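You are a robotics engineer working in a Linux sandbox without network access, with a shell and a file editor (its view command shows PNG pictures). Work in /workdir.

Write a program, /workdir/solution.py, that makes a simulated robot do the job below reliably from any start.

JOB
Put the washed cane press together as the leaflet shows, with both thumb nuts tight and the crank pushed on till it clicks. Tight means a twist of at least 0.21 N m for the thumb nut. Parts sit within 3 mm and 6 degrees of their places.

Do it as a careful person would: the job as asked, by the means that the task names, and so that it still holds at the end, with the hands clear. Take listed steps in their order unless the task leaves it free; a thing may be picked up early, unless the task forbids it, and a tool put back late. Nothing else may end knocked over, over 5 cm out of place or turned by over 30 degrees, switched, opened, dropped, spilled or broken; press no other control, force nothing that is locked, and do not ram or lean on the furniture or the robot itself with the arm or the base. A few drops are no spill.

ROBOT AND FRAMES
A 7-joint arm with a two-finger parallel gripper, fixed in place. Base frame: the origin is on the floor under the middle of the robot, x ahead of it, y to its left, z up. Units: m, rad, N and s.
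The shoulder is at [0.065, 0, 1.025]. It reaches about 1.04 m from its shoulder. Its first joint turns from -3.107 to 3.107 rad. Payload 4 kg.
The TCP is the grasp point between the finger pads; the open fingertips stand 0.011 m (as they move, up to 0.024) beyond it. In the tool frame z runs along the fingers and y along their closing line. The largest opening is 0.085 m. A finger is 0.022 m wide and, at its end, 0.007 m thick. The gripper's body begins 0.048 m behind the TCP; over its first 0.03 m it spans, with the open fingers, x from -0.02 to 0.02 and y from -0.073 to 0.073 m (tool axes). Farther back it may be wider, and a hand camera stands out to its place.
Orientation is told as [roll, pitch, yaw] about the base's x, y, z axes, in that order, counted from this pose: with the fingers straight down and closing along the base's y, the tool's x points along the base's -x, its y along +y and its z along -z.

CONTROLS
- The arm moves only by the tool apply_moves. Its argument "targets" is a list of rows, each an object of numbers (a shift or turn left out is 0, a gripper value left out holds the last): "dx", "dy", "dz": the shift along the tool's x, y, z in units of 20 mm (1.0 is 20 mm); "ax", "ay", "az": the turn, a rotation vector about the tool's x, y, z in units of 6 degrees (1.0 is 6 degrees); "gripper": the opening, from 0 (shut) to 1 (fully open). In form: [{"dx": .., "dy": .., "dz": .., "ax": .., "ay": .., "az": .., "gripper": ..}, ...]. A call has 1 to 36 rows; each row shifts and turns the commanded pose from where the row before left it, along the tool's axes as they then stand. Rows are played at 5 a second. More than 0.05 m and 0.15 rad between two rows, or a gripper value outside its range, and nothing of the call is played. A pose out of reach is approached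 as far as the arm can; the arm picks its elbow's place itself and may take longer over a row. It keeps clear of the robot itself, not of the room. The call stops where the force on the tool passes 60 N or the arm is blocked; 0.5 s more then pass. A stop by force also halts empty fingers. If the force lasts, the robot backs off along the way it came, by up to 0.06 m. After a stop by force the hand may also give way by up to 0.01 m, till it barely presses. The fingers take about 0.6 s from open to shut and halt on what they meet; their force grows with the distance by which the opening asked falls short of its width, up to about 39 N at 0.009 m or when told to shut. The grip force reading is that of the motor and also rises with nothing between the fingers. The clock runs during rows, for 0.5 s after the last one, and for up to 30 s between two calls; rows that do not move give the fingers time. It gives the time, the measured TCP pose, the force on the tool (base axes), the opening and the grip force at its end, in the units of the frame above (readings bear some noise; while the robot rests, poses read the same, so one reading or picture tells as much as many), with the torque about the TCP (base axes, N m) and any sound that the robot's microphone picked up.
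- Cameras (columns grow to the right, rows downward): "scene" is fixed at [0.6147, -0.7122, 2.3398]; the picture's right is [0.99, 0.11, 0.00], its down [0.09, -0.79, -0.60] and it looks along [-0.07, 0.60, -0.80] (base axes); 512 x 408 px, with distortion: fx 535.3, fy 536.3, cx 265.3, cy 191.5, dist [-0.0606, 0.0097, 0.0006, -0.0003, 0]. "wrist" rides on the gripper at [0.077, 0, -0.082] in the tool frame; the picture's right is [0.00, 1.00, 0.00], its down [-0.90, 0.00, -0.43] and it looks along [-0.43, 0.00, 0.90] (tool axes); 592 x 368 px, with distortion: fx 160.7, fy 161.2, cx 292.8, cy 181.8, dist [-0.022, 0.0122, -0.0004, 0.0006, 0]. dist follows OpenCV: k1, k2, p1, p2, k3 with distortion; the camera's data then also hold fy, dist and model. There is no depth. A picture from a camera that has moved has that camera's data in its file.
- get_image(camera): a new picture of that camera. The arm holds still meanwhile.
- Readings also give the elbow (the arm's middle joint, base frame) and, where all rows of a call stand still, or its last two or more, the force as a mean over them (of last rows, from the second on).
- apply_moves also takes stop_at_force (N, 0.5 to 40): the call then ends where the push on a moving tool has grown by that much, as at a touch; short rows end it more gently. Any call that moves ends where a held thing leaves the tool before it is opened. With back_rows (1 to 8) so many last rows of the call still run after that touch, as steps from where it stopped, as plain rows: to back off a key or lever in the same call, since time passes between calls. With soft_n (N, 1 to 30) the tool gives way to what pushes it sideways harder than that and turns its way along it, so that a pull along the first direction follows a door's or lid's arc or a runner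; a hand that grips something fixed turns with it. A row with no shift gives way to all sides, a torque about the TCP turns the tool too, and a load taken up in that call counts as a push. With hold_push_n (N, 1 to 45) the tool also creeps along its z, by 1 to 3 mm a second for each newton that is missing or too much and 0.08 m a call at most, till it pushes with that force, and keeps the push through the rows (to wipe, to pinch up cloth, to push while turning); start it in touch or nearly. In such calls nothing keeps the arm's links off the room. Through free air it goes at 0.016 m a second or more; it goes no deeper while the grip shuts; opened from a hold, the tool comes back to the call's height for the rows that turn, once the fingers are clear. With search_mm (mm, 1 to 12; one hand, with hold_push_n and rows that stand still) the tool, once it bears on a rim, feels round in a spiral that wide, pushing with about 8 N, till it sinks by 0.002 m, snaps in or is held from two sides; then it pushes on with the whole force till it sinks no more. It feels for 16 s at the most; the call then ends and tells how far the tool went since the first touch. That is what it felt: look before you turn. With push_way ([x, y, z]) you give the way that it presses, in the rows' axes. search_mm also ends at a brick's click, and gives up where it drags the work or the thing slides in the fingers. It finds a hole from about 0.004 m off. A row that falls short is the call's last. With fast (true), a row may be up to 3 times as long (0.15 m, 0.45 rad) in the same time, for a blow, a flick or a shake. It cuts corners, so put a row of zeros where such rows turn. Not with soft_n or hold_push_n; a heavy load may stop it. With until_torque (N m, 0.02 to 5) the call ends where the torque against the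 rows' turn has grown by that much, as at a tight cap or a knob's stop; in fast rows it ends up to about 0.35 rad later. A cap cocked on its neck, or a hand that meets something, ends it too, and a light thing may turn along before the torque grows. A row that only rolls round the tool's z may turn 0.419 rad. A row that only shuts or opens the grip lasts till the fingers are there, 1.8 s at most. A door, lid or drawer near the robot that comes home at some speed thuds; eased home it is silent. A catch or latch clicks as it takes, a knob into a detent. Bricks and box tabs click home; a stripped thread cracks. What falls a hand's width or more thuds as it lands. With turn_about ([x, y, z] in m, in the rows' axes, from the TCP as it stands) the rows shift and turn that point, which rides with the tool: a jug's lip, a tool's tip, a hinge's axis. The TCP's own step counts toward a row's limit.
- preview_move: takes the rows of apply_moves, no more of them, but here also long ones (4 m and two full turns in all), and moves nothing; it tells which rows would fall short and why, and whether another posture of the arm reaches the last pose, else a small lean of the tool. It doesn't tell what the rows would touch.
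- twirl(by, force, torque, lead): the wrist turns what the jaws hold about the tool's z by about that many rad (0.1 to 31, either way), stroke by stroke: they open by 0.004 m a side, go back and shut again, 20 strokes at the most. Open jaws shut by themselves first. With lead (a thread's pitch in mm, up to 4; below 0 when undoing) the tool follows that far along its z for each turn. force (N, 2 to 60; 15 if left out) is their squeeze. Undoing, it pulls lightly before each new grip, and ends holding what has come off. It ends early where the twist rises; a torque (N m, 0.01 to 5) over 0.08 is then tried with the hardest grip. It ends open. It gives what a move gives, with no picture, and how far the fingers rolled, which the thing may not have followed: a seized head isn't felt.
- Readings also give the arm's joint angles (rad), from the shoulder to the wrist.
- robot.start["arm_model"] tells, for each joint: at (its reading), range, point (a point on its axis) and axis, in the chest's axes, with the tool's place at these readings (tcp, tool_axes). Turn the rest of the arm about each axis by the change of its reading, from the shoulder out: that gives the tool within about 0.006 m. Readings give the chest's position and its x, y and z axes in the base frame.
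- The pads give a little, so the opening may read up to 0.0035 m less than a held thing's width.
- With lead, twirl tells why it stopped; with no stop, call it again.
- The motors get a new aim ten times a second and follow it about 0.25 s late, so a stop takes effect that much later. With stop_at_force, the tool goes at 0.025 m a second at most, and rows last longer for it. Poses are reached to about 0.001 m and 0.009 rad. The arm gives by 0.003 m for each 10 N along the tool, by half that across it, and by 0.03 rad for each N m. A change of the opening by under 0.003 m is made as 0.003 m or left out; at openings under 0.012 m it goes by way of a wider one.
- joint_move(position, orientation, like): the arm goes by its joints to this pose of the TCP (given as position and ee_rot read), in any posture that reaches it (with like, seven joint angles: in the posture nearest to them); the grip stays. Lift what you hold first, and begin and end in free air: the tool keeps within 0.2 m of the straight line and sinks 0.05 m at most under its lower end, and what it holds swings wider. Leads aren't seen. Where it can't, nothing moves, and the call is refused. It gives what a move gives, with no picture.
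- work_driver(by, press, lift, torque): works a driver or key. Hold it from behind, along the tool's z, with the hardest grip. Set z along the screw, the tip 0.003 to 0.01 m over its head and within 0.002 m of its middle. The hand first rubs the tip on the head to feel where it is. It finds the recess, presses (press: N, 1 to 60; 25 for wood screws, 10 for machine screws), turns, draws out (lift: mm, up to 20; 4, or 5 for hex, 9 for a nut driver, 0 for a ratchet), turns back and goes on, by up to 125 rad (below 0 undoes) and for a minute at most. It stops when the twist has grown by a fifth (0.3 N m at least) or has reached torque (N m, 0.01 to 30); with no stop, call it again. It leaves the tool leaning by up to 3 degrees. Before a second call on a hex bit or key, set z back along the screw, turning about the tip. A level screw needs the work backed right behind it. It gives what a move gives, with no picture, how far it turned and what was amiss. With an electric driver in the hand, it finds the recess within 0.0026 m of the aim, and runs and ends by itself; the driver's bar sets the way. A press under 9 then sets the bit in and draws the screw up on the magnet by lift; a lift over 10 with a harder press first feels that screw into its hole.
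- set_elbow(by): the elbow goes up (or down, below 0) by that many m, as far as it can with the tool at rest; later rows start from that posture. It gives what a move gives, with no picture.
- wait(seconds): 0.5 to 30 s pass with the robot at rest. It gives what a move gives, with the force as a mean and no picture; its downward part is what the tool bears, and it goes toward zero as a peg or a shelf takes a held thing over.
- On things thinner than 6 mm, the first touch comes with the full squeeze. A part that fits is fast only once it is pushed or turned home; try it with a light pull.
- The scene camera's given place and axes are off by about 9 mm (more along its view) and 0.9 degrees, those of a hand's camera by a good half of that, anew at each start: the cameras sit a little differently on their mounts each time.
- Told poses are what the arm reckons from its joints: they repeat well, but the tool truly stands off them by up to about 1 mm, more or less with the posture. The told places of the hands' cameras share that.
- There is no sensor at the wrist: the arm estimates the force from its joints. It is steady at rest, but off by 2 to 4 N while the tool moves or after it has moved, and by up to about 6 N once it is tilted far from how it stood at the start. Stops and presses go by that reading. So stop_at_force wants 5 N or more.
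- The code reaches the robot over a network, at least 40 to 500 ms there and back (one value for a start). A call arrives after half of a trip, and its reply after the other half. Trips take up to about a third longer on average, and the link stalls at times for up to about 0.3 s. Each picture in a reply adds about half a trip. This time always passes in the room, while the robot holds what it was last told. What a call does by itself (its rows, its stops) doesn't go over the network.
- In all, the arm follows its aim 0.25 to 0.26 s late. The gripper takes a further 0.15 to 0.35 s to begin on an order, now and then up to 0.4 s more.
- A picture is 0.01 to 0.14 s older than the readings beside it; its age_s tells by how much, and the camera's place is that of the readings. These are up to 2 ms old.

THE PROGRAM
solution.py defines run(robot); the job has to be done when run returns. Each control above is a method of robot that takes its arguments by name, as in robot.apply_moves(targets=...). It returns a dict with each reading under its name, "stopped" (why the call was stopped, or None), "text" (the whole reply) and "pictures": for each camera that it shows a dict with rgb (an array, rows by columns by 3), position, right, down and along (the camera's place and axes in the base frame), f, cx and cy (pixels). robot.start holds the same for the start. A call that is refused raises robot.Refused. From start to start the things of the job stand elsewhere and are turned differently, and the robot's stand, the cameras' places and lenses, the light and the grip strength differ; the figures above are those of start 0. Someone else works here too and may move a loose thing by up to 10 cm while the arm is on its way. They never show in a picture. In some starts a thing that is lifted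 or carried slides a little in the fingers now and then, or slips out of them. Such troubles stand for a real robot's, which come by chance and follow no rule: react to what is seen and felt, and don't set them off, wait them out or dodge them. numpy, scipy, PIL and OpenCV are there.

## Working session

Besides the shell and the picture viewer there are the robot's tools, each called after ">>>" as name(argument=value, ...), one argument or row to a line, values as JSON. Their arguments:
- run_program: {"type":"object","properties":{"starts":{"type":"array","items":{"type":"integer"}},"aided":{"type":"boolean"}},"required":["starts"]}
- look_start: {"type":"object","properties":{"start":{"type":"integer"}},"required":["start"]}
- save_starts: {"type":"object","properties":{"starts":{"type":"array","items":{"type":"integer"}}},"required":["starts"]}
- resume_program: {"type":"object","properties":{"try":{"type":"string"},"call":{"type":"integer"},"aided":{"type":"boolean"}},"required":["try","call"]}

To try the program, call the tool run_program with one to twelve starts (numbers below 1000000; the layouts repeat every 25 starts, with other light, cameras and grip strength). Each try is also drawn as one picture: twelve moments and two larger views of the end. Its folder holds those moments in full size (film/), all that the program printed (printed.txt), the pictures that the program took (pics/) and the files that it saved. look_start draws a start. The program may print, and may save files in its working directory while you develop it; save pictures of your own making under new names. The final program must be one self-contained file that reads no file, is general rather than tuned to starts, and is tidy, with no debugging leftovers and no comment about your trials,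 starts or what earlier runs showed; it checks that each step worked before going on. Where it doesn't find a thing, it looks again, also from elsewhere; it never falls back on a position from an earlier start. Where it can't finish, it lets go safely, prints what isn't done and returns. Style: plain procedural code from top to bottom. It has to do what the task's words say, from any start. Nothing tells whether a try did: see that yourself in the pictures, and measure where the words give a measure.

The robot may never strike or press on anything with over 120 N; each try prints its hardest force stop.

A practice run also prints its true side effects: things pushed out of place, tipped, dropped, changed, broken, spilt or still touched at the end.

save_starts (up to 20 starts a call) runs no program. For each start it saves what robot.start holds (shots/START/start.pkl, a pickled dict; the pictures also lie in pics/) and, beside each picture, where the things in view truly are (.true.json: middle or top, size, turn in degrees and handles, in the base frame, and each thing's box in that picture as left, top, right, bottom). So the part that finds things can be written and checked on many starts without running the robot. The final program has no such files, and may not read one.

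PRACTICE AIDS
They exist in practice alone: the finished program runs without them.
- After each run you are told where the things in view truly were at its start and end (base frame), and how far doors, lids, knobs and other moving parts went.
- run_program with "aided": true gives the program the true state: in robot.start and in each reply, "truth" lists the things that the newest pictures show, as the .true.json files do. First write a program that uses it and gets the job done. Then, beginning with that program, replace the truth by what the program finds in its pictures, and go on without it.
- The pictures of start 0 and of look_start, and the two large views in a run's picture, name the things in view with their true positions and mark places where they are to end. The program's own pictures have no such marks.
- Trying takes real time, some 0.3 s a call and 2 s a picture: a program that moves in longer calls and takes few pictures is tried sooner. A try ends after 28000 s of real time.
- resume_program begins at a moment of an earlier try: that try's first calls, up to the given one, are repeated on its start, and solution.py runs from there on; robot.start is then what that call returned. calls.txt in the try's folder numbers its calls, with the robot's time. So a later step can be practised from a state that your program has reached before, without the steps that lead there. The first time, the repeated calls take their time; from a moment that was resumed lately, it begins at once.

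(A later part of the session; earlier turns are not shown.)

```bash
cd /workdir && cat src/a_shapes.py src/b_hand.py src/c_vision.py
```

```text
"""Puts the cane press together in the leaflet's order.

Every thing is a set of convex solids. Its pose comes from fitting the edges of these solids to the hand
camera's pictures; the same solids serve to plan grips and paths that touch nothing else.
Poses are 4 x 4 matrices in m. The press frame's axes: x to the crank side, y to the back, z up from the table.
"""
from functools import lru_cache
from itertools import product
from types import SimpleNamespace

import cv2
import numpy as np
from numpy.linalg import inv, norm
from scipy.spatial import ConvexHull
from scipy.spatial.transform import Rotation

MM = 0.001
PI = np.pi
X, Y, Z = np.eye(3)
W = SimpleNamespace()       # what is known of the robot and the table at present


# ---------------------------------------------------------------- poses and solids

def pose(place=(0, 0, 0), turn=(0, 0, 0)):
    """A pose from a place and a rotation vector or matrix."""
    T = np.eye(4)
    T[:3, 3] = place
    T[:3, :3] = turn if np.ndim(turn) == 2 else Rotation.from_rotvec(turn).as_matrix()
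    return T


def spin(turn):
    return pose(turn=turn)


def carry(T, points):
    return np.asarray(points) @ T[:3, :3].T + T[:3, 3]


def turn_of(T):
    return Rotation.from_matrix(T[:3, :3]).as_rotvec()


def apart(A, B):
    """Distance and angle between two poses."""
    return norm(A[:3, 3] - B[:3, 3]), norm(turn_of(inv(A) @ B))


def nudged(T, step, about):
    """T shifted by step[:3] and turned by step[3:] about a point, all in the outer axes."""
    return pose(about + step[:3], step[3:]) @ pose(-about) @ T


def box(x0, x1, y0, y1, z0, z1):
    return np.array(list(product((x0, x1), (y0, y1), (z0, z1))), float)


def lathe(axis, profile, centre=(0, 0), sides=28):
    """A solid of revolution about an axis (0, 1, 2) from (height, radius) pairs."""
    turns = np.arange(sides) * 2 * PI / sides
    points = [(h, centre[0] + r * np.cos(t), centre[1] + r * np.sin(t)) for h, r in profile for t in turns]
    return np.roll(points, axis, axis=1)


def hexagon(profile, roll):
    return carry(spin(roll * X), lathe(0, profile, sides=6))


def tray(x, y, height, wall):
    return [box(-x, x, -y, y, 0, 3), box(-x, wall - x, -y, y, 3, height), box(x - wall, x, -y, y, 3, height),
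            box(wall - x, x - wall, -y, wall - y, 3, height), box(wall - x, x - wall, y - wall, y, 3, height)]


def depths(model, points):
    """How far each point lies outside each solid (negative inside)."""
    return np.maximum.reduceat(points @ model.planes[:, :3].T + model.planes[:, 3], model.first, axis=1)


def make_model(solids_mm, spacing=2.0):
    """Face planes of the solids, and points along their free edges with direction and the two face normals."""
    solids = [np.asarray(s, float) * MM for s in solids_mm]
    planes, first, edges = [], [], []
    for k, corners in enumerate(solids):
        hull = ConvexHull(corners)
        first.append(len(planes))
        planes += list(np.unique(hull.equations.round(7), axis=0))
        for i, side in product(range(len(hull.simplices)), range(3)):
            j = hull.neighbors[i, side]
            if j > i and hull.equations[i, :3] @ hull.equations[j, :3] < 0.9999:
                ends = corners[np.delete(hull.simplices[i], side)]
                edges.append((k, ends[0], ends[1] - ends[0], hull.equations[[i, j], :3]))
    owner, start, run, normals = (np.array(column) for column in zip(*edges))
    corners = np.vstack(solids)
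    model = SimpleNamespace(solids=solids, corners=corners, planes=np.array(planes), first=np.array(first),
                            middle=(corners.min(0) + corners.max(0)) / 2, half=np.ptp(corners, axis=0) / 2)
    model.radius = norm(corners - model.middle, axis=1).max()
    length = norm(run, axis=1)
    count = np.maximum(1, np.round(length / (spacing * MM)).astype(int))
    e = np.repeat(np.arange(len(edges)), count)
    points = start[e] + run[e] * np.concatenate([(np.arange(n) + 0.5) / n for n in count])[:, None]
    along, normals = run[e] / length[e, None], normals[e]
    free = np.ones(len(points), bool)
    for k in (0, 1):
        beyond = np.cross(along, normals[:, k])
        beyond *= np.sign((beyond * normals[:, 1 - k]).sum(1))[:, None]
        outside = depths(model, points + 2e-4 * beyond - 1e-4 * normals[:, k])
        outside[np.arange(len(points)), owner[e]] = 1
        free &= outside.min(1) > 0
    model.points, model.along, model.normals = points[free], along[free], normals[free]
    model.length = (length / count)[e][free]
    model.sharp = (model.normals[:, 0] * model.normals[:, 1]).sum(1) < 0.8
    return model


def gap(first, A, second, B):
    """About how far two models stand apart at the poses A and B; below zero they overlap."""
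    least = 0.03
    for model, other, T in ((first, second, inv(A) @ B), (second, first, inv(B) @ A)):
        points = carry(T, other.points)
        points = points[(np.abs(points - model.middle) < model.half + least).all(1)]
        least = depths(model, points).min(initial=least)
    return least


def is_hidden(model, eye, points):
    """Whether the solids block the line from the eye to each point (model axes)."""
    height = model.planes[:, :3] @ eye + model.planes[:, 3] + 5e-5
    slope = (points - eye) @ model.planes[:, :3].T
    slope[np.abs(slope) < 1e-12] = 1e-12
    meet = -height / slope
    enter = np.maximum.reduceat(np.where(slope < 0, meet, 0), model.first, axis=1)
    leave = np.minimum.reduceat(np.where(slope > 0, meet, 1), model.first, axis=1)
    return (np.maximum(enter, 0) < np.minimum(leave, 1)).any(1)


# ---------------------------------------------------------------- the press and its parts (sizes in mm)

BASE_TOP, SLOT_FOOT, CHEEK_TOP, STUD_TOP = 10, 107, 198, 223
STUDS = [(55, 28), (-55, -28)]


def frame_solids():
    solids = [box(-85, 85, -130, 75, 0, BASE_TOP), box(-30, 30, -119, -115, BASE_TOP, BASE_TOP + 4.5),
              box(-30, 30, 58, 62, BASE_TOP, BASE_TOP + 4.5)]
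    post = [(8.6, SLOT_FOOT), (42, SLOT_FOOT), (42, CHEEK_TOP), (11.5, CHEEK_TOP), (8.6, CHEEK_TOP - 5)]
    for side in (1, -1):
        solids.append(box(49 * side, 61 * side, -42, 42, BASE_TOP, SLOT_FOOT))
        solids += [[(x * side, y * end, z) for x in (49, 61) for y, z in post] for end in (1, -1)]
    return solids + [lathe(2, [(CHEEK_TOP, 3.7), (STUD_TOP, 3.7)], stud, 12) for stud in STUDS]


def roller_solids(shaft_end):
    return [lathe(0, [(-40.4, 24), (40.4, 24)]), lathe(0, [(-47.6, 10.2), (47.6, 10.2)], sides=16),
            lathe(0, [(-68, 8), (shaft_end, 8)], sides=16)]


def block_solids():
    flange = [(11.4, 4), (11.4, 33), (8.5, 33), (7.6, 29.6), (7.6, 7.4), (8.5, 4)]
    core = [(7, 0), (8.2, 1.7), (8.2, 35.3), (7, 37)]
    return [[(x * side, y, z) for y in (-14, 14) for x, z in flange] for side in (1, -1)] + [
        [(x, y * side, z) for x in (-7.6, 7.6) for side in (1, -1) for y, z in core]]


MODELS = {
    "frame": make_model(frame_solids(), 3),
    "pan": make_model(tray(46.3, 85, 31.6, 2.6) + [box(-43.7, 43.7, -30, -27.7, 3, 21)], 3),
    "strainer": make_model(tray(42.2, 25, 22.6, 2.8) + [box(-10.7, 10.7, -3, 3, 3, 52)]),
    "drive roller": make_model(roller_solids(76) + [hexagon([(76, 7.6), (91, 7.6), (95, 4.95)], PI / 2)], 2),
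    "block": make_model(block_solids(), 1.5),
    "pressure roller": make_model(roller_solids(68), 2.5),
    "yoke": make_model([box(-70, 70, -42, 42, 0, 7.5), box(-21.5, 21.5, -7, 7, 7.5, 32.3),
                        box(50, 60, -7.3, 7.3, -22, 0), box(-60, -50, -7.3, 7.3, -22, 0)]
                       + [lathe(2, [(7.5, 5), (7.7, 5)], stud, 16) for stud in STUDS], 2.5),
    "nut": make_model([lathe(2, [(5.2, 15.5), (18.2, 15.5)], sides=24), lathe(2, [(0, 9), (5.2, 9)], sides=16),
                       lathe(2, [(18.2, 3.9), (18.4, 3.9)], sides=12)], 1.5),
    "crank": make_model([lathe(0, [(0, 13), (28, 13)], sides=24), box(20.4, 26.8, 0, 90, -7, 7),
                         lathe(0, [(26.8, 9), (34, 12.6), (92.4, 12.6), (98, 8.3)], (82, 0), 20),
                         hexagon([(-0.3, 7.85), (0, 7.85)], 0)]),
    "leaflet": make_model([[(x, y, z) for x in (-210, 210) for y, z in ((-95, 0), (-91, 0), (46, 265), (50, 265))],
                           [(x, y, z) for x in (-150, 150) for y, z in ((-88, 0), (96, 0), (30, 220))]], 8),
    "cradle": make_model([box(-50, 50, -85, 85, 0, 9)] + [box(x - 4, x + 4, y - 3, y + 3, 9, 18)
                                                        for x in (-30, 30) for y in (-69, -26, 26, 69)], 4),
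    "yoke rest": make_model([box(-35, 35, -45, 45, 0, 6), box(-35, 35, -34, -26, 6, 24), box(-35, 35, 26, 34, 6, 24)], 3),
}


# ---------------------------------------------------------------- the hand (tool axes, mm)

FULL_OPEN = 0.085


def tip_of(opening):
    """How far the fingertips stand beyond the TCP; they swing on links."""
    return np.sqrt(0.0571 ** 2 - (opening / 2 - 0.0049) ** 2) - 0.0325


@lru_cache
def hand_model(opening, whole=True):
    """The fingers and the gripper's body; if whole, also the cameras and the wrist."""
    half, tip = opening / 2 / MM, tip_of(opening) / MM
    solids = []
    for s in (1, -1):
        solids.append(box(-11, 11, s * half, s * (half + 7.5), tip - 38, tip))
        solids.append([(x, s * y, z) for x in (-11, 11) for y, z in
                       ((half + 7, tip - 6), (half + 12, tip - 12), (half + 15, tip - 38), (half + 7, tip - 38))])
        solids.append([(x, s * y, z) for x in (-19.5, 19.5) for y, z in
                       ((half + 2, tip - 39), (half + 14, tip - 37), (half + 31, tip - 58), (half / 3 + 59, -78),
                        (45, -100), (8, -100), (8, -82), (half + 2, tip - 48))])
    solids += [box(-31, 31, -38, 38, -100, -68), lathe(2, [(-145, 39), (-88, 39)], sides=12)]
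    if whole:
        solids += [box(30, 100, -15, 15, -112, -80), box(30, 80, -46, 46, -168, -138), box(-60, -30, -15, 15, -140, -95),
                   lathe(2, [(-360, 46), (-145, 46)], sides=12)]
    return make_model(solids, 4 if whole else 50)


def pad_model():
    """The edges of the two open finger pads that show clearly in the hand camera."""
    model = make_model([box(-10.5, 9.1, s * 45.3, s * 50.7, -25.1, 10.2) for s in (1, -1)]
                       + [box(-10.5, 8.7, s * 42.55, s * 45.3, -25.1, 10.2) for s in (1, -1)], 1)
    x, y, z = model.points.T / MM
    clear = np.where(np.abs(y) > 45.2, x > 9, (np.abs(y) < 42.6) & (x < 8.5) & (z > -24.6))
    for field in ("points", "along", "normals", "length", "sharp"):
        setattr(model, field, getattr(model, field)[clear])
    return model


# ---------------------------------------------------------------- pictures

OPPONENT = np.array([[0.58, 0.58, 0.58], [1.4, -1.4, 0], [0.8, 0.8, -1.6]], np.float32)


def make_view(picture, tool=None, opening=None):
    """A picture with its camera's data; tool and opening are given for the hand camera."""
    axes = Rotation.from_matrix(np.column_stack([picture["right"], picture["down"], picture["along"]]))
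    told = pose(picture["position"], axes.as_matrix())
    rgb = cv2.GaussianBlur(np.asarray(picture["rgb"], np.float32), (0, 0), 0.6)
    view = SimpleNamespace(rgb=rgb, camera=told, tool=tool, opening=opening, hand=[],
                           focal=np.array([picture["f"], picture.get("fy", picture["f"])]),
                           centre=np.array([picture["cx"], picture["cy"]]),
                           dist=np.array(picture.get("dist", np.zeros(5)), float))
    if tool is not None:
        view.camera = tool @ W.mount
        view.hand = [(hand_model(round(opening, 3), False), tool)]
    grey = table_grey(rgb)
    view.balanced = rgb / (grey if tool is None or W.tint is None else W.tint * grey.mean())
    view.contrast = (view.balanced * 150) @ OPPONENT.T
    view.colours = {}
    return view


def table_grey(rgb):
    """The colour of the grey table: the middle of the picture's dull, fairly bright pixels."""
    spots = rgb[::3, ::3].reshape(-1, 3) + 1
    spots = spots[spots.min(1) > 0.8 * np.median(spots.min(1))]
    grey = np.median(spots, axis=0)
    for _ in range(3):
        tint = np.ptp(spots / grey, axis=1) / (spots / grey).mean(1)
        grey = np.median(spots[tint <= np.median(tint)], axis=0)
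    return grey.astype(np.float32)


def ramp(value, low, high):
    return np.clip((value - low) / (high - low), 0, 1)


def colour_map(view, colour):
    """How well each pixel has this colour, from 0 to 1."""
    if colour not in view.colours:
        r, g, b = np.moveaxis(view.balanced, 2, 0) + 0.03
        top, low = np.maximum(np.maximum(r, g), b), np.minimum(np.minimum(r, g), b)
        strength = (top - low) / top
        hue = (g - b) / np.maximum(r - b, 0.02)
        warm = ramp(strength, 0.2, 0.35) * ramp(r / top, 0.9, 0.98)
        view.colours[colour] = {
            "green": lambda: ramp(g / np.maximum(r, b), 1.08, 1.2),
            "red": lambda: warm * ramp(hue, 0.24, 0.14) * ramp(r / g, 1.4, 1.7),
            "brown": lambda: warm * ramp(hue, 0.08, 0.16) * ramp(hue, 0.5, 0.4),
            "wood": lambda: warm * ramp(hue, 0.33, 0.43) * ramp(hue, 0.72, 0.62),
            "brass": lambda: warm * ramp(hue, 0.5, 0.6) * ramp(strength, 0.42, 0.58),
            "black": lambda: ramp(top, 0.68, 0.5) * ramp(strength, 0.35, 0.2),
            "steel": lambda: ramp(top, 0.3, 0.5) * ramp(strength, 0.3, 0.18),
        }[colour]().astype(np.float32)
    return view.colours[colour]


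def pixels(view, points, camera=None):
    seen = carry(inv(view.camera if camera is None else camera), points)
    depth = np.maximum(seen[..., 2], 1e-3)
    x, y = seen[..., 0] / depth, seen[..., 1] / depth
    k1, k2, p1, p2, k3 = view.dist
    r = np.minimum(x * x + y * y, 6)
    gain = 1 + r * (k1 + r * (k2 + r * k3))
    return np.stack([x * gain + 2 * p1 * x * y + p2 * (r + 2 * x * x),
                     y * gain + p1 * (r + 2 * y * y) + 2 * p2 * x * y], -1) * view.focal + view.centre


def sample(image, spots):
    spots = np.clip(spots, -1e4, 1e4).astype(np.float32)
    return cv2.remap(image, spots[..., 0], spots[..., 1], cv2.INTER_LINEAR, borderMode=cv2.BORDER_REPLICATE)


def in_sight(view, points, blockers):
    """Which points lie inside the picture with neither the hand nor a blocker in front of them."""
    spots = pixels(view, points)
    shown = ((spots > 3) & (spots < np.array(view.rgb.shape[1::-1]) - 4)).all(1)
    shown &= (points - view.camera[:3, 3]) @ view.camera[:3, 2] > 0.01
    for model, T in view.hand + list(blockers):
        if shown.any():
            back = inv(T)
            shown[shown] = ~is_hidden(model, carry(back, view.camera[:3, 3]), carry(back, points[shown]))
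    return shown


def outline(view, model, T, blockers=()):
    """The edge points that show: in model axes, in the picture, their normals there, and their weights."""
    eye = carry(inv(T), view.camera[:3, 3])
    facing = (model.normals * (eye - model.points)[:, None]).sum(2) > 0
    shown = np.flatnonzero((facing[:, 0] != facing[:, 1]) | (facing[:, 0] & model.sharp))
    shown = shown[in_sight(view, carry(T, model.points[shown]), [(model, T), *blockers])]
    points = model.points[shown]
    spots = pixels(view, carry(T, points))
    run = pixels(view, carry(T, points + model.along[shown] * model.length[shown, None])) - spots
    size = norm(run, axis=1) + 1e-9
    return points, spots, run[:, ::-1] * [1, -1] / size[:, None], np.minimum(size, 4)


def edges_near(view, spots, normals, reach):
    """For each spot the offset along its normal to the likeliest edge, and that edge's clearness."""
    steps = np.arange(-np.ceil(2 * reach) - 2, np.ceil(2 * reach) + 3) / 2
    line = spots[:, None] + steps[:, None] * normals[:, None]
    along = (normals[:, ::-1] * [1, -1])[:, None]
    profile = sum(sample(view.contrast, line + k * along) for k in (-1.2, 0, 1.2)) / 3
    slope = norm(profile[:, 2:] - profile[:, :-2], axis=2)
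    left, mid, right = slope[:, :-2], slope[:, 1:-1], slope[:, 2:]
    peak = (mid >= left) & (mid > right)
    offset = np.where(peak, steps[2:-2] + 0.25 * (left - right) / np.minimum(left - 2 * mid + right, -1e-6), 0)
    clear = peak * mid ** 2 / (mid ** 2 + 80)
    best = (np.sqrt(mid) * clear * np.exp(-2 * (offset / reach) ** 2)).argmax(1)
    rows = np.arange(len(spots))
    return offset[rows, best], clear[rows, best]


def fit_edges(sights_at, slack, reaches):
    """Least squares of model edges on picture edges.

    sights_at(x) lists (view, camera pose, model, model pose, blockers) for the unknowns x, which start at zero
    and are expected to stay within about slack. Returns x.
    """
    x = np.zeros(len(slack))
    free = np.flatnonzero(slack)
    stiffness = 1 / np.square(np.asarray(slack)[free])
    for reach in reaches:
        marks = []
        for view, camera, model, T, blockers in sights_at(x):
            view.camera = camera
            points, spots, normals, weights = outline(view, model, T, blockers)
            offsets, clear = edges_near(view, spots, normals, reach) if len(points) else (weights, weights)
            marks.append((points, spots + normals * offsets[:, None], normals, weights * clear))

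        def misses(at):
            return np.concatenate([((pixels(view, carry(T, points), camera) - spots) * normals).sum(1)
                                   for (view, camera, _, T, _), (points, spots, normals, _) in zip(sights_at(at), marks)])

        miss = misses(x)
        slopes = np.column_stack([(misses(x + 1e-5 * np.eye(len(x))[k]) - miss) / 1e-5 for k in free])
        weights = np.concatenate([mark[3] for mark in marks]) / 4
        step = np.zeros(len(free))
        for _ in range(5):
            trust = slopes.T * (weights / (1 + ((miss + slopes @ step) / (0.25 * reach)) ** 2))
            step = -np.linalg.solve(trust @ slopes + np.diag(stiffness), trust @ miss + stiffness * x[free])
        x[free] += step
    return x


def edge_support(views, model, T, blockers=()):
    """The share of the outline that lies on an edge in the pictures, and the outline's length in pixels."""
    found = total = 0
    for view in views:
        points, spots, normals, weights = outline(view, model, T, blockers)
        if len(points):
            offsets, clear = edges_near(view, spots, normals, 2.5)
            found += (weights * clear * np.exp(-offsets ** 2)).sum()
            total += weights.sum()
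    return found / max(total, 20), total


def refine(views, model, T, slack, blockers=(), reaches=(3, 2, 1.5, 1.5), axes=np.eye(3), about=None):
    """The pose near T that fits best. slack: expected shifts and turns along and about the given axes."""
    about = carry(T, model.middle) if about is None else about

    def moved(x):
        return nudged(T, np.concatenate([axes @ x[:3], axes @ x[3:]]), about)

    def sights_at(x):
        at = moved(x)
        return [(view, view.camera, model, at, blockers) for view in views]

    return moved(fit_edges(sights_at, slack, reaches))


def edge_field(contrast, blur):
    """Edge directions as doubled angles, so that both sides of a line count alike and clutter cancels."""
    smooth = cv2.GaussianBlur(contrast, (0, 0), blur)
    gx, gy = (cv2.Sobel(smooth, cv2.CV_32F, *order) * blur / 4 for order in ((1, 0), (0, 1)))
    xx, yy, xy = (gx * gx).sum(2), (gy * gy).sum(2), (gx * gy).sum(2)
    return np.dstack([xx - yy, 2 * xy]) / (xx + yy + 60)[..., None]


def slide(views, model, T, shifts, blockers=()):
    """How well the outline would lie on edges after each of these small shifts."""
    score, total = np.zeros(len(shifts)), 0
    for view in views:
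        points, _, normals, weights = outline(view, model, T, blockers)
        if len(points):
            if not hasattr(view, "field"):
                view.field = edge_field(view.contrast, 0.7)
            some = slice(None, None, 1 + len(points) // 120)
            doubled = np.column_stack([normals[:, 0] ** 2 - normals[:, 1] ** 2, 2 * normals[:, 0] * normals[:, 1]])
            field = sample(view.field, pixels(view, carry(T, points[some]) + shifts[:, None]))
            score += (field * doubled[some]).sum(2) @ weights[some] * weights.sum() / weights[some].sum()
            total += weights.sum()
    return score / max(total, 20)


def shift_grid(span, step, first=X, second=Y):
    steps = np.arange(-round(span / step), round(span / step) + 1) * step
    return np.array([a * first + b * second for a, b in product(steps, steps)])


def best_fit(views, model, starts, shifts, slack, blockers=(), keep=3, **how):
    """Slides the model from each start pose, refines the most promising and returns the best supported."""
    tried = []
    for T in starts:
        score = slide(views, model, T, shifts, blockers)
        tried.append((score.max(), pose(shifts[score.argmax()]) @ T))
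    tried.sort(key=lambda pair: -pair[0])
    fits = [refine(views, model, T, slack, blockers, **how) for _, T in tried[:keep]]
    return max(fits, key=lambda T: edge_support(views, model, T, blockers)[0])
```

```bash
cd /workdir && cat src/d_arm.py src/e_find.py
```

```text
# ---------------------------------------------------------------- the arm

SHOULDER = np.array([0.06, 0, 1.025])
UPPER_ARM, FOREARM, WRIST, LONGEST = 0.4208, 0.3143, 0.3095, 0.728
DOWN = np.diag([-1.0, 1, -1])
FLIP = np.diag([-1.0, -1, 1])


class Setback(Exception):
    """A move that did not work out, and may work when tried afresh."""


def bearing(place):
    return np.arctan2(place[1] - SHOULDER[1], place[0] - SHOULDER[0])


def heading(angle):
    return np.array([np.cos(angle), np.sin(angle), 0])


def upright(place, yaw):
    """The tool pointing down, with its camera on the side that yaw points to."""
    return pose(place, Rotation.from_rotvec((yaw + PI) * Z).as_matrix() @ DOWN)


def posture(T):
    """Joint angles that reach T with the elbow straight up, or None."""
    wrist = T[:3, 3] - WRIST * T[:3, 2] - SHOULDER
    out = np.hypot(wrist[0], wrist[1])
    span = np.hypot(out, wrist[2])
    if not 0.25 < span < LONGEST or out < 0.14:
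        return None
    swing = np.arctan2(wrist[1], wrist[0])
    elbow = np.arccos((span ** 2 - UPPER_ARM ** 2 - FOREARM ** 2) / (2 * UPPER_ARM * FOREARM))
    lift = np.arctan2(out, wrist[2]) - np.arctan2(FOREARM * np.sin(elbow), UPPER_ARM + FOREARM * np.cos(elbow))
    ahead, cos, sin = heading(swing), np.cos(lift + elbow), np.sin(lift + elbow)
    rest = np.array([cos * ahead - sin * Z, [-ahead[1], ahead[0], 0], sin * ahead + cos * Z]) @ T[:3, :3] @ FLIP
    side = 1 if rest[0, 2] > 0 else -1
    twist, roll = np.arctan2(side * rest[1, 2], side * rest[0, 2]), np.arctan2(side * rest[2, 1], -side * rest[2, 0])
    bend = side * np.arccos(np.clip(rest[2, 2], -1, 1))
    return np.array([swing, lift, 0, elbow, -twist, bend, -roll]) if abs(bend) < 1.99 and abs(roll) < 2.97 else None


def tool_at(joints):
    T = pose(SHOULDER, joints[0] * Z) @ spin(joints[1] * Y) @ pose(UPPER_ARM * Z, -joints[2] * Z)
    T = T @ spin(joints[3] * Y) @ pose(FOREARM * Z, -joints[4] * Z) @ spin(joints[5] * Y)
    return T @ pose(WRIST * Z, -joints[6] * Z) @ spin(FLIP)


def within_reach(T):
    """T, drawn toward the shoulder's axis as far as the arm's length and the wrist's bend ask."""
    inward = -heading(bearing(T[:3, 3] - WRIST * T[:3, 2]))
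    drawn = T.copy()
    for _ in range(70):
        if posture(drawn) is not None:
            return drawn
        drawn[:3, 3] += 0.004 * inward
    return T


def note(reply):
    W.reply = reply
    W.tool = pose(reply["position"], Rotation.from_euler("xyz", reply["ee_rot"]).as_matrix() @ DOWN)
    W.opening = reply["opening"]
    W.clicked |= any(sound in str(reply.get("heard")) for sound in ("click", "snap"))
    if W.held and (W.opening < 0.5 * W.grip.width or "left the tool" in str(reply["stopped"])):
        thing, W.held = W.held, None
        thing.pose, thing.lost_at = None, carry(W.tool @ W.in_hand, MODELS[thing.kind].middle)
        raise Setback(f"the {thing.kind} left the fingers")
    return reply


def between(A, B, share):
    return pose(A[:3, 3] + share * (B[:3, 3] - A[:3, 3]), A[:3, :3]) @ spin(share * turn_of(inv(A) @ B))


def line(A, B, step, turn=0.12):
    """Evenly spaced poses after A, up to B."""
    distance, angle = apart(A, B)
    count = int(np.ceil(max(distance / step, angle / turn, 1)))
    return [between(A, B, (k + 1) / count) for k in range(count)]


def play(poses, **options):
    """Moves the tool through the poses; tells whether it got to the end."""
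    rows = []
    for A, B in zip([W.tool] + poses, poses):
        step = inv(A) @ B
        values = [*step[:3, 3] / 0.02, *turn_of(step) / np.radians(6)]
        rows.append(dict(zip(("dx", "dy", "dz", "ax", "ay", "az"), map(float, values))))
    for k in range(0, len(rows), 36):
        if note(W.robot.apply_moves(targets=rows[k:k + 36], **options))["stopped"]:
            return False
    return True


def move(poses):
    """Moves through free air."""
    if not play(poses):
        raise Setback(W.reply["stopped"])


def go(goal, step=0.03):
    move(line(W.tool, goal, step))


def set_fingers(opening):
    rows = [{"gripper": float(np.clip(opening / FULL_OPEN, 0, 1))}] + [{"dz": 0.0}] * 3
    return note(W.robot.apply_moves(targets=rows))


def swing_to(T):
    """Goes to T by the joints; where the robot finds no way of its own, row by row along the same arc."""
    angles, joints = Rotation.from_matrix(T[:3, :3] @ DOWN).as_euler("xyz"), posture(T)
    try:
        if note(W.robot.joint_move(position=T[:3, 3].tolist(), orientation=angles.tolist(), like=joints.tolist()))["stopped"]:
            raise Setback(W.reply["stopped"])
    except W.robot.Refused:
        way = [W.tool] + [tool_at(q) for q in np.linspace(W.reply["joint angles"], joints, 12)[1:-1]] + [T]
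        move([step for A, B in zip(way, way[1:]) for step in line(A, B, 0.03)])
        go(T)


def settle(goal):
    """Goes to a nearby pose in free air and takes out what the arm falls short by."""
    for _ in range(3):
        go(goal, 0.01)
        distance, angle = apart(W.tool, goal)
        if distance < 0.0006 and angle < 0.006:
            return


def press(way, force, rows=3, **options):
    """Pushes along a direction (base axes) with a steady force."""
    return note(W.robot.apply_moves(targets=[{"dz": 0.0}] * rows, hold_push_n=force,
                                    push_way=(way @ W.tool[:3, :3]).tolist(), **options))


def look():
    note(W.robot.wait(seconds=0.5))
    return make_view(W.robot.get_image(camera="wrist")["pictures"]["wrist"], W.tool, W.opening)


# ---------------------------------------------------------------- finding things on the table

CELL = 0.004
GRID = np.moveaxis(np.mgrid[-0.25:1.0:CELL, -0.9:1.0:CELL], 0, -1)
LEVEL = np.zeros(3)


def looks(colour, solids, falls=(), lies=(LEVEL,), lift=0.0):
    """How a thing shows: its colour and the solids that have it, the turns in which it may lie after a fall,
    those in which it is laid out, and how high its usual support is."""
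    return SimpleNamespace(colour=colour, solids=solids, lies=lies, rests=(*lies, *falls), lift=lift)


LOOKS = {
    "yoke": looks("green", [0], lies=(LEVEL, 0.55 * X, -0.55 * X)),
    "strainer": looks("red", [0, 1, 2, 3, 4], (PI / 2 * X, PI / 2 * Y)),
    "crank": looks("brown", [2], (PI * X,)),
    "pan": looks("steel", [0]),
    "pressure roller": looks("black", [0], lift=0.009),
    "drive roller": looks("steel", [0], lift=0.009),
    "block": looks("brass", [0, 1, 2], (PI / 2 * X, PI / 2 * Y)),
    "nut": looks("black", [0], (PI * X, PI / 2 * X)),
    "cradle": looks("wood", [0]),
    "yoke rest": looks("wood", [0]),
    "frame": looks("green", [0]),
    "leaflet": looks("steel", [0]),
}


def yawed(model, T, angle):
    return nudged(T, np.r_[0, 0, 0, 0, 0, angle], carry(T, model.middle))


def period_of(model, T):
    """The yaw after which a thing that lies so looks the same again; zero if it is round."""
    for angle, period in ((0.5, 0), (PI, PI)):
        if depths(model, carry(inv(T) @ yawed(model, T, angle), model.points[::3])).min(1).max() < 0.003:
            return period
    return 2 * PI


def lying(kind, turn, spot=(0, 0), yaw=0.0):
    """The pose of a thing that lies on the table, turned so, with its middle over the spot."""
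    model, T = MODELS[kind], spin(yaw * Z) @ spin(turn)
    foot = carry(T, model.corners)[:, 2].min()
    return pose([*(spot - carry(T, model.middle)[:2]), W.table - foot]) @ T


def top_view(views, height, blockers):
    """The pictures laid out on a level plane, averaged over those that show each spot."""
    points = np.dstack([GRID, np.full(GRID.shape[:2], height)])
    coarse = cv2.resize(points, None, fx=1 / 3, fy=1 / 3)
    total, weights = 1e-3, 1e-3
    for view in views:
        shown = in_sight(view, coarse.reshape(-1, 3), blockers).reshape(coarse.shape[:2]).astype(np.float32)
        shown = cv2.resize(cv2.erode(shown, np.ones((3, 3))), points.shape[1::-1])
        weight = (shown / np.square(points - view.camera[:3, 3]).sum(2) ** 2)[..., None]
        total, weights = total + weight * sample(view.balanced, pixels(view, points)), weights + weight
    balanced = (total / weights).astype(np.float32)
    return SimpleNamespace(balanced=balanced, colours={}, field=edge_field(150 * balanced @ OPPONENT.T, 0.8))


def footprint(solids, T, origin, shape):
    """The cells that the solids cover, seen from above; origin is the place of the first cell."""
    mask = np.zeros(shape, np.uint8)
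    for corners in solids:
        spots = (carry(T, corners)[:, :2] - origin)[:, ::-1] / CELL * 16
        cv2.fillConvexPoly(mask, cv2.convexHull(spots.round().astype(np.int32)), 255, cv2.LINE_AA, 4)
    return mask.astype(np.float32) / 255


def likely_spots(top, kind, turn, allowed, count):
    """The poses at which the thing's colour and outline match the top view best."""
    model, shows = MODELS[kind], LOOKS[kind]
    half = int(model.radius / CELL) + 4
    yaws = np.arange(0, max(period_of(model, spin(turn)) - 0.01, 0.01), min(0.008 / model.radius, 0.3))
    scores = []
    for yaw in yaws:
        place = (lying(kind, turn, yaw=yaw), -half * CELL, (2 * half + 1,) * 2)
        whole, tinted = footprint(model.solids, *place), footprint([model.solids[k] for k in shows.solids], *place)
        edges = edge_field(np.dstack([whole * 200] * 3), 0.8)
        colours = tinted / tinted.sum()
        if shows.colour != "steel":
            ring = cv2.dilate(whole, np.ones((7, 7))) - cv2.dilate(whole, np.ones((3, 3)))
            colours -= 0.7 * ring / ring.sum()
        scores.append(cv2.filter2D(colour_map(top, shows.colour), -1, colours) + 1.5 * sum(
            cv2.filter2D(top.field[..., k], -1, edges[..., k]) for k in (0, 1)) / norm(edges, axis=2).sum())
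    best, which, found = np.max(scores, 0) * allowed, np.argmax(scores, 0), []
    for _ in range(count):
        cell = np.unravel_index(best.argmax(), best.shape)
        found.append(lying(kind, turn, GRID[cell], yaws[which[cell]]))
        best[norm(GRID - GRID[cell], axis=2) < max(0.02, 0.4 * model.radius)] = 0
    return found


def colour_fill(views, kind, T, blockers):
    """How well the thing's inside has its colour in the pictures."""
    shows = LOOKS[kind]
    mixer = np.random.default_rng(0)
    points = carry(T, np.vstack([0.2 * corners.mean(0) + 0.8 * mixer.dirichlet([1.5 / len(corners)] * len(corners), 60) @ corners
                                 for corners in (MODELS[kind].solids[k] for k in shows.solids)]))
    values = [sample(colour_map(view, shows.colour), pixels(view, points)[None])[0][in_sight(view, points, blockers)]
              for view in views]
    return np.concatenate(values + [[0]]).mean()


def likeness(views, kind, T, blockers=()):
    return edge_support(views, MODELS[kind], T, blockers)[0] * (0.3 + 0.7 * colour_fill(views, kind, T, blockers))


def best_views(views, kind, T, blockers, count):
    points = carry(T, MODELS[kind].points[::5])
    return sorted(views, key=lambda view: -in_sight(view, points, blockers).mean() ** 2
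                  / norm(points.mean(0) - view.camera[:3, 3]))[:count]


def fit_near(views, kind, T, blockers, askew, span=0.01, twist=0.12):
    """The best pose of a lying thing near T; also tried end for end, where only details tell its ends apart.
    One that is askew may lie on something else, at any height and tilt."""
    model = MODELS[kind]
    period = period_of(model, T)
    starts = [yawed(model, T, a + b) for a in {0, -twist, twist} for b in np.arange(0, period - 0.1, PI)] or [T]
    rise = 0.005 if askew else 0.003 if kind == "yoke" or LOOKS[kind].lift else 0.0007
    tilt = 0.1 if askew else 0.05 if kind == "yoke" else 0
    return best_fit(views, model, starts, shift_grid(span, 0.0015), [0.005, 0.005, rise, tilt, tilt, 0.15 * (period > 0)], blockers)


def solid_things(*but):
    """Model and pose of all that stands on the table or in the press."""
    return [(MODELS[thing.kind], thing.pose) for thing in W.things
            if thing.pose is not None and thing is not W.held and all(thing is not other for other in but)]


def middle_of(thing):
    return carry(thing.pose, MODELS[thing.kind].middle)


def search(views, things, strayed, near=None):
    """Looks for these things in the pictures, anywhere in reach or only round a place, and sets their poses.
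    Things that have strayed may have tipped over or landed on something."""
    tops = {}
    region = (norm(GRID - SHOULDER[:2], axis=2) > 0.18) & (norm(GRID - SHOULDER[:2], axis=2) < 0.95)
    region &= norm(GRID - W.frame[:2, 3], axis=2) < 0.75 if near is None else norm(GRID - near[:2], axis=2) < 0.18
    for thing in things:
        thing.pose = None
    for thing in things:
        kind, shows, blockers = thing.kind, LOOKS[thing.kind], solid_things()
        height = 0.03 if MODELS[kind].half[2] > 0.0135 else 0.012
        if height not in tops:
            tops[height] = top_view(views, W.table + height, blockers)
        free = region.astype(np.float32)
        for other in W.things:
            colours = (shows.colour, LOOKS[other.kind].colour)
            if other.pose is not None and other is not W.held and (colours[0] == colours[1] if strayed else "wood" not in colours):
                free *= 1 - footprint(MODELS[other.kind].solids, other.pose, GRID[0, 0], free.shape)
        spots = [likely_spots(tops[height], kind, turn, free, 4) for turn in (shows.rests if strayed else shows.lies)]
        thing.score = 0.3
        for rank in zip(*spots):
            for T, (lift, askew) in product(rank, [(0, False), (0.01, True)] if strayed else [(shows.lift, False)]):
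                clearest = best_views(views, kind, T, blockers, 4)
                T = fit_near(clearest, kind, pose(lift * Z) @ T, blockers, askew)
                score = likeness(clearest, kind, T, blockers) - 0.05 * askew
                if score > thing.score and not (strayed and clearance(MODELS[kind], [T], blockers) < -0.005):
                    thing.score, thing.pose, thing.askew = score, T, askew
            if thing.score > 0.45:
                break
```

```bash
cd /workdir && cat src/f_plan.py
```

```text
# ---------------------------------------------------------------- grips and ways

def pinch(point, closing, width, bite, room=16, cost=0.0, way=-Z):
    """A place to hold a part (mm): the point between the pads, their closing line, the part's width there,
    how far beyond the point the fingers may reach along their way, and how much wider they open."""
    return SimpleNamespace(point=np.array(point) * MM, closing=closing, width=width * MM, bite=bite * MM,
                           opening=min((width + room) * MM, FULL_OPEN), cost=cost, way=way)


def roller_pinches():
    return [pinch((0, 0, 0), np.cos(a) * Y + np.sin(a) * Z, 48, 12 - 14 * abs(a), 14, abs(a),
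                  np.sin(a) * Y - np.cos(a) * Z) for a in (0, 0.2, -0.2, 0.35, -0.35)]


def from_both_ends(pinches, middle):
    """The pinches, and the same from the other side of the level plane at this height (mm)."""
    return pinches + [SimpleNamespace(**{**vars(spot), "point": spot.point + 2 * (middle * MM - spot.point[2]) * Z, "way": Z})
                      for spot in pinches]


def from_the_side(point, closing, width, bite):
    """Pinches for a part that has tipped over."""
    return [pinch(point, closing, width, bite, 14, 0.5, side * np.cross(closing, Z)) for side in (1, -1)]


PINCHES = {
    "pan": [pinch((0, -83.7, 22), Y, 2.7, 14, 22), pinch((0, -83.7, 22), Y, 2.7, 8, 16, 0.4),
            pinch((0, -28.8, 14), Y, 2.5, 8, 22, 1),
            pinch((45, 0, 22), X, 2.7, 14, 22, 1), pinch((-45, 0, 22), X, 2.7, 14, 22, 1)],
    "strainer": [pinch((0, 0, 44), Y, 6, 12), pinch((0, 0, 44), X, 22, 12, cost=0.1)]
    + from_the_side((0, 0, 40), X, 22, 10) + from_the_side((0, 0, 40), Y, 6, 10),
    "drive roller": roller_pinches(),
    "block": from_both_ends([pinch((0, 0, 27), X, 23, 7.5, 14), pinch((0, 0, 24), Y, 28, 8, 14, 1)], 18.5)
    + from_the_side((0, 0, 18.5), X, 23, 8) + from_the_side((0, 0, 18.5), Y, 28, 8),
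    "pressure roller": roller_pinches(),
    "yoke": [pinch((0, 0, 22), Y, 14, 11), pinch((0, 0, 22), X, 43, 11, cost=0.1)],
    "nut": from_both_ends([pinch((0, 0, 11), heading(k * PI / 6), 31.5, 7, 14) for k in range(6)], 9.5)
    + from_the_side((0, 0, 11), X, 31.5, 9),
    "crank": from_both_ends([pinch((x, 0, 0), Y, 26, 10.5, 14, 0.04 * (7 - x)) for x in (7, 5, 3, 1)]
                            + [pinch((50, 82, 0), Y, 25, 10, 14, 0.3)], 0),
}


@lru_cache
def grips_of(kind):
    """Each pinch with the camera on either side and with leans about the closing line; poses in the part's axes."""
    grips = []
    for spot, side, lean in product(PINCHES[kind], (1, -1), np.radians(np.arange(-48, 49, 6))):
        along = Rotation.from_rotvec(lean * spot.closing).apply(spot.way)
        depth = (spot.bite - 0.011 * abs(np.sin(lean))) / np.cos(lean)
        axes = np.column_stack([np.cross(side * spot.closing, along), side * spot.closing, along])
        grips.append(SimpleNamespace(**vars(spot), pose=pose(spot.point + along * (depth - tip_of(spot.width)), axes)))
    return grips


def lean_of(T):
    return np.arccos(np.clip(-T[2, 2], -1, 1))


def way_up(T, height):
    """Poses from T straight up to the height, drawn in where the arm's length asks."""
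    rise = max(height - T[2, 3], 0)
    way = [within_reach(pose(h * Z) @ T) for h in np.linspace(0, rise, 2 + int(rise / 0.03))]
    crowding = 0.36 - norm(way[-1][:2, 3] - SHOULDER[:2])
    if crowding > 0:
        way += line(way[-1], pose(crowding * heading(bearing(way[-1][:3, 3]))) @ way[-1], 0.03)
    return way


def backed_off(T, distance, out=Z):
    """T moved in the plane of the pads, as nearly along the way out as that allows."""
    way = out - out @ T[:3, 1] * T[:3, 1]
    return within_reach(pose(distance * way / norm(way)) @ T)


def clearance(model, poses, obstacles):
    """The least gap between a model at these poses and the obstacles or the table."""
    least = 0.03
    for T in poses:
        corners = carry(T, model.corners)
        least = min(least, corners[:, 2].min() - W.table + 0.002)
        for other, P in obstacles:
            others = carry(P, other.corners)
            if (corners.min(0) < others.max(0) + least).all() and (others.min(0) < corners.max(0) + least).all():
                least = min(least, gap(model, T, other, P))
        if least < 0:
            break
    return least


def strain(T):
    """How awkward a tool pose is for the arm; infinite where the arm can't work."""
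    joints = posture(T) if lean_of(T) < 1.05 and abs(T[2, 1]) < 0.87 else None
    if joints is None or (T[:3, 3] - WRIST * T[:3, 2])[2] < W.table + 0.2:
        return np.inf
    outward = -T[:3, 2] @ heading(bearing(T[:3, 3]))
    return (lean_of(T) ** 2 + 2 * max(abs(joints[6]) - 2.4, 0) ** 2 + 2 * max(0.35 - abs(joints[5]), 0)
            + 2 * max(0.4 - joints[3], 0) + 0.02 * abs(joints[6]) + 2 * max(outward - 0.3, 0))


def place(T, entry=0.02, out=Z, seat=False):
    """Where a part lies or is to go, and how far and which way it moves straight to come free from there."""
    return SimpleNamespace(pose=T, entry=entry, out=out, seat=seat)


def way_gap(spot, grip, kind, obstacles):
    """The least gap on the way between a place and carrying height, with the open hand or with the part in it."""
    T, model, hand = spot.pose @ grip.pose, MODELS[kind], hand_model(grip.opening)
    free = pose((spot.entry + 0.005) * spot.out) @ T
    way = [T, backed_off(T, 0.015, spot.out)] + way_up(backed_off(T, 0.03, spot.out), W.table + 0.31)
    if any(posture(step) is None for step in way + [free]):
        return -1
    least = 0.03
    for solid, poses, against, allowance in (
            (hand, [T, backed_off(T, 0.015), backed_off(T, 0.03)], [(model, spot.pose)], 0.003),
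            (hand_model(grip.width), [T], obstacles, 0), (hand, way, obstacles, 0),
            (model, [step @ inv(grip.pose) for step in way_up(pose(0.01 * Z) @ free, W.table + 0.31)], obstacles, 0.003)):
        if least > 0:
            least = min(least, clearance(solid, poses, against) + allowance)
    return least


def cheapest_route(costs, seats):
    """The (place, grip) pairs that lead from place 0 to a seat in at most three moves; costs[place, grip]."""
    to_go, moves = np.where(seats, 0, np.inf), {}
    for _ in range(3):
        arrivals = costs + to_go[:, None]
        totals = costs + arrivals.min(0) + 2
        for k in np.flatnonzero(totals.min(1) < to_go):
            grip = totals[k].argmin()
            to_go[k], moves[k] = totals[k, grip], (grip, arrivals[:, grip].argmin())
    route, k = [], 0
    while k in moves:
        grip, after = moves[k]
        route += [(k, grip), (after, grip)]
        k = after
    return route


def plan_move(thing, goals):
    """The easiest grip and the place to go next, on a route that ends at one of the goals that are seats."""
    obstacles, grips, places = solid_things(thing), grips_of(thing.kind), [place(thing.pose)] + goals
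    costs = np.array([[grip.cost / 2 + strain(spot.pose @ grip.pose) for grip in grips] for spot in places])
    seats, checked = np.array([spot.seat for spot in places]), set()
    if thing.kind == "crank":       # it can only be pushed on straight when held by the hub
        costs[np.ix_(seats, [grip.point[1] > 0 for grip in grips])] = np.inf
    while route := cheapest_route(costs, seats):
        fresh = [pair for pair in route if pair not in checked]
        if not fresh:
            return grips[route[0][1]], places[route[1][0]]
        k, g = fresh[0]
        least = way_gap(places[k], grips[g], thing.kind, obstacles)
        costs[k, g] += 150 * max(0.006 - least, 0) if least > 0.001 else np.inf
        checked.add((k, g))


def parking_places(thing):
    """Poses on free stretches of the table where a part can be put down for a new grip."""
    hull = ConvexHull(W.known_table).equations
    spots = GRID[::5, ::5].reshape(-1, 2)
    spots = spots[(spots @ hull[:, :2].T + hull[:, 2]).max(1) < -0.04]
    taken = np.vstack([carry(T, model.points[::4])[:, :2] for model, T in solid_things(thing)])
    room = np.array([norm(taken - spot, axis=1).min() for spot in spots]) - MODELS[thing.kind].radius
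    merit = np.minimum(room, 0.06) - 0.25 * np.abs(norm(spots - SHOULDER[:2], axis=1) - 0.5)
    places = []
    for _ in range(2):
        best = merit.argmax()
        if room[best] > 0.005:
            places += [place(lying(thing.kind, turn, spots[best], yaw))
                       for turn in LOOKS[thing.kind].rests for yaw in np.arange(12) * PI / 6]
        merit[norm(spots - spots[best], axis=1) < 0.12] = -1
    return places


def travel(goal):
    """Up, across by the joints at a height that clears the press and the leaflet, and down to the goal."""
    load = [(hand_model(round(W.opening, 3), False), np.eye(4))] + ([(MODELS[W.held.kind], W.in_hand)] if W.held else [])
    corners = np.vstack([carry(T, model.corners) for model, T in load])
    tall = [(MODELS[thing.kind], thing.pose) for thing in W.things if thing.kind == "leaflet" and thing.pose is not None]
    for height in W.table + np.arange(0.27, 0.5, 0.015):
        up, down = way_up(W.tool, height), way_up(goal, height)
        start, end = posture(up[-1]), posture(down[-1])
        if end is None:
            continue
        start = np.array(W.reply["joint angles"]) if start is None else start
        across = [tool_at(q) for q in np.linspace(start, end, 15)]
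        if (min(carry(T, corners)[:, 2].min() for T in across) > W.table + 0.25
                and min(clearance(model, [T @ P for T in across], tall) for model, P in load) > 0.025):
            break
    else:
        raise Setback("there is no free way across")
    if len(up) > 2 or W.tool[2, 3] < height - 0.002:
        move(up[1:])
    swing_to(down[-1])
    if apart(down[-1], goal)[0] > 0.002:
        move(down[-2::-1])
```

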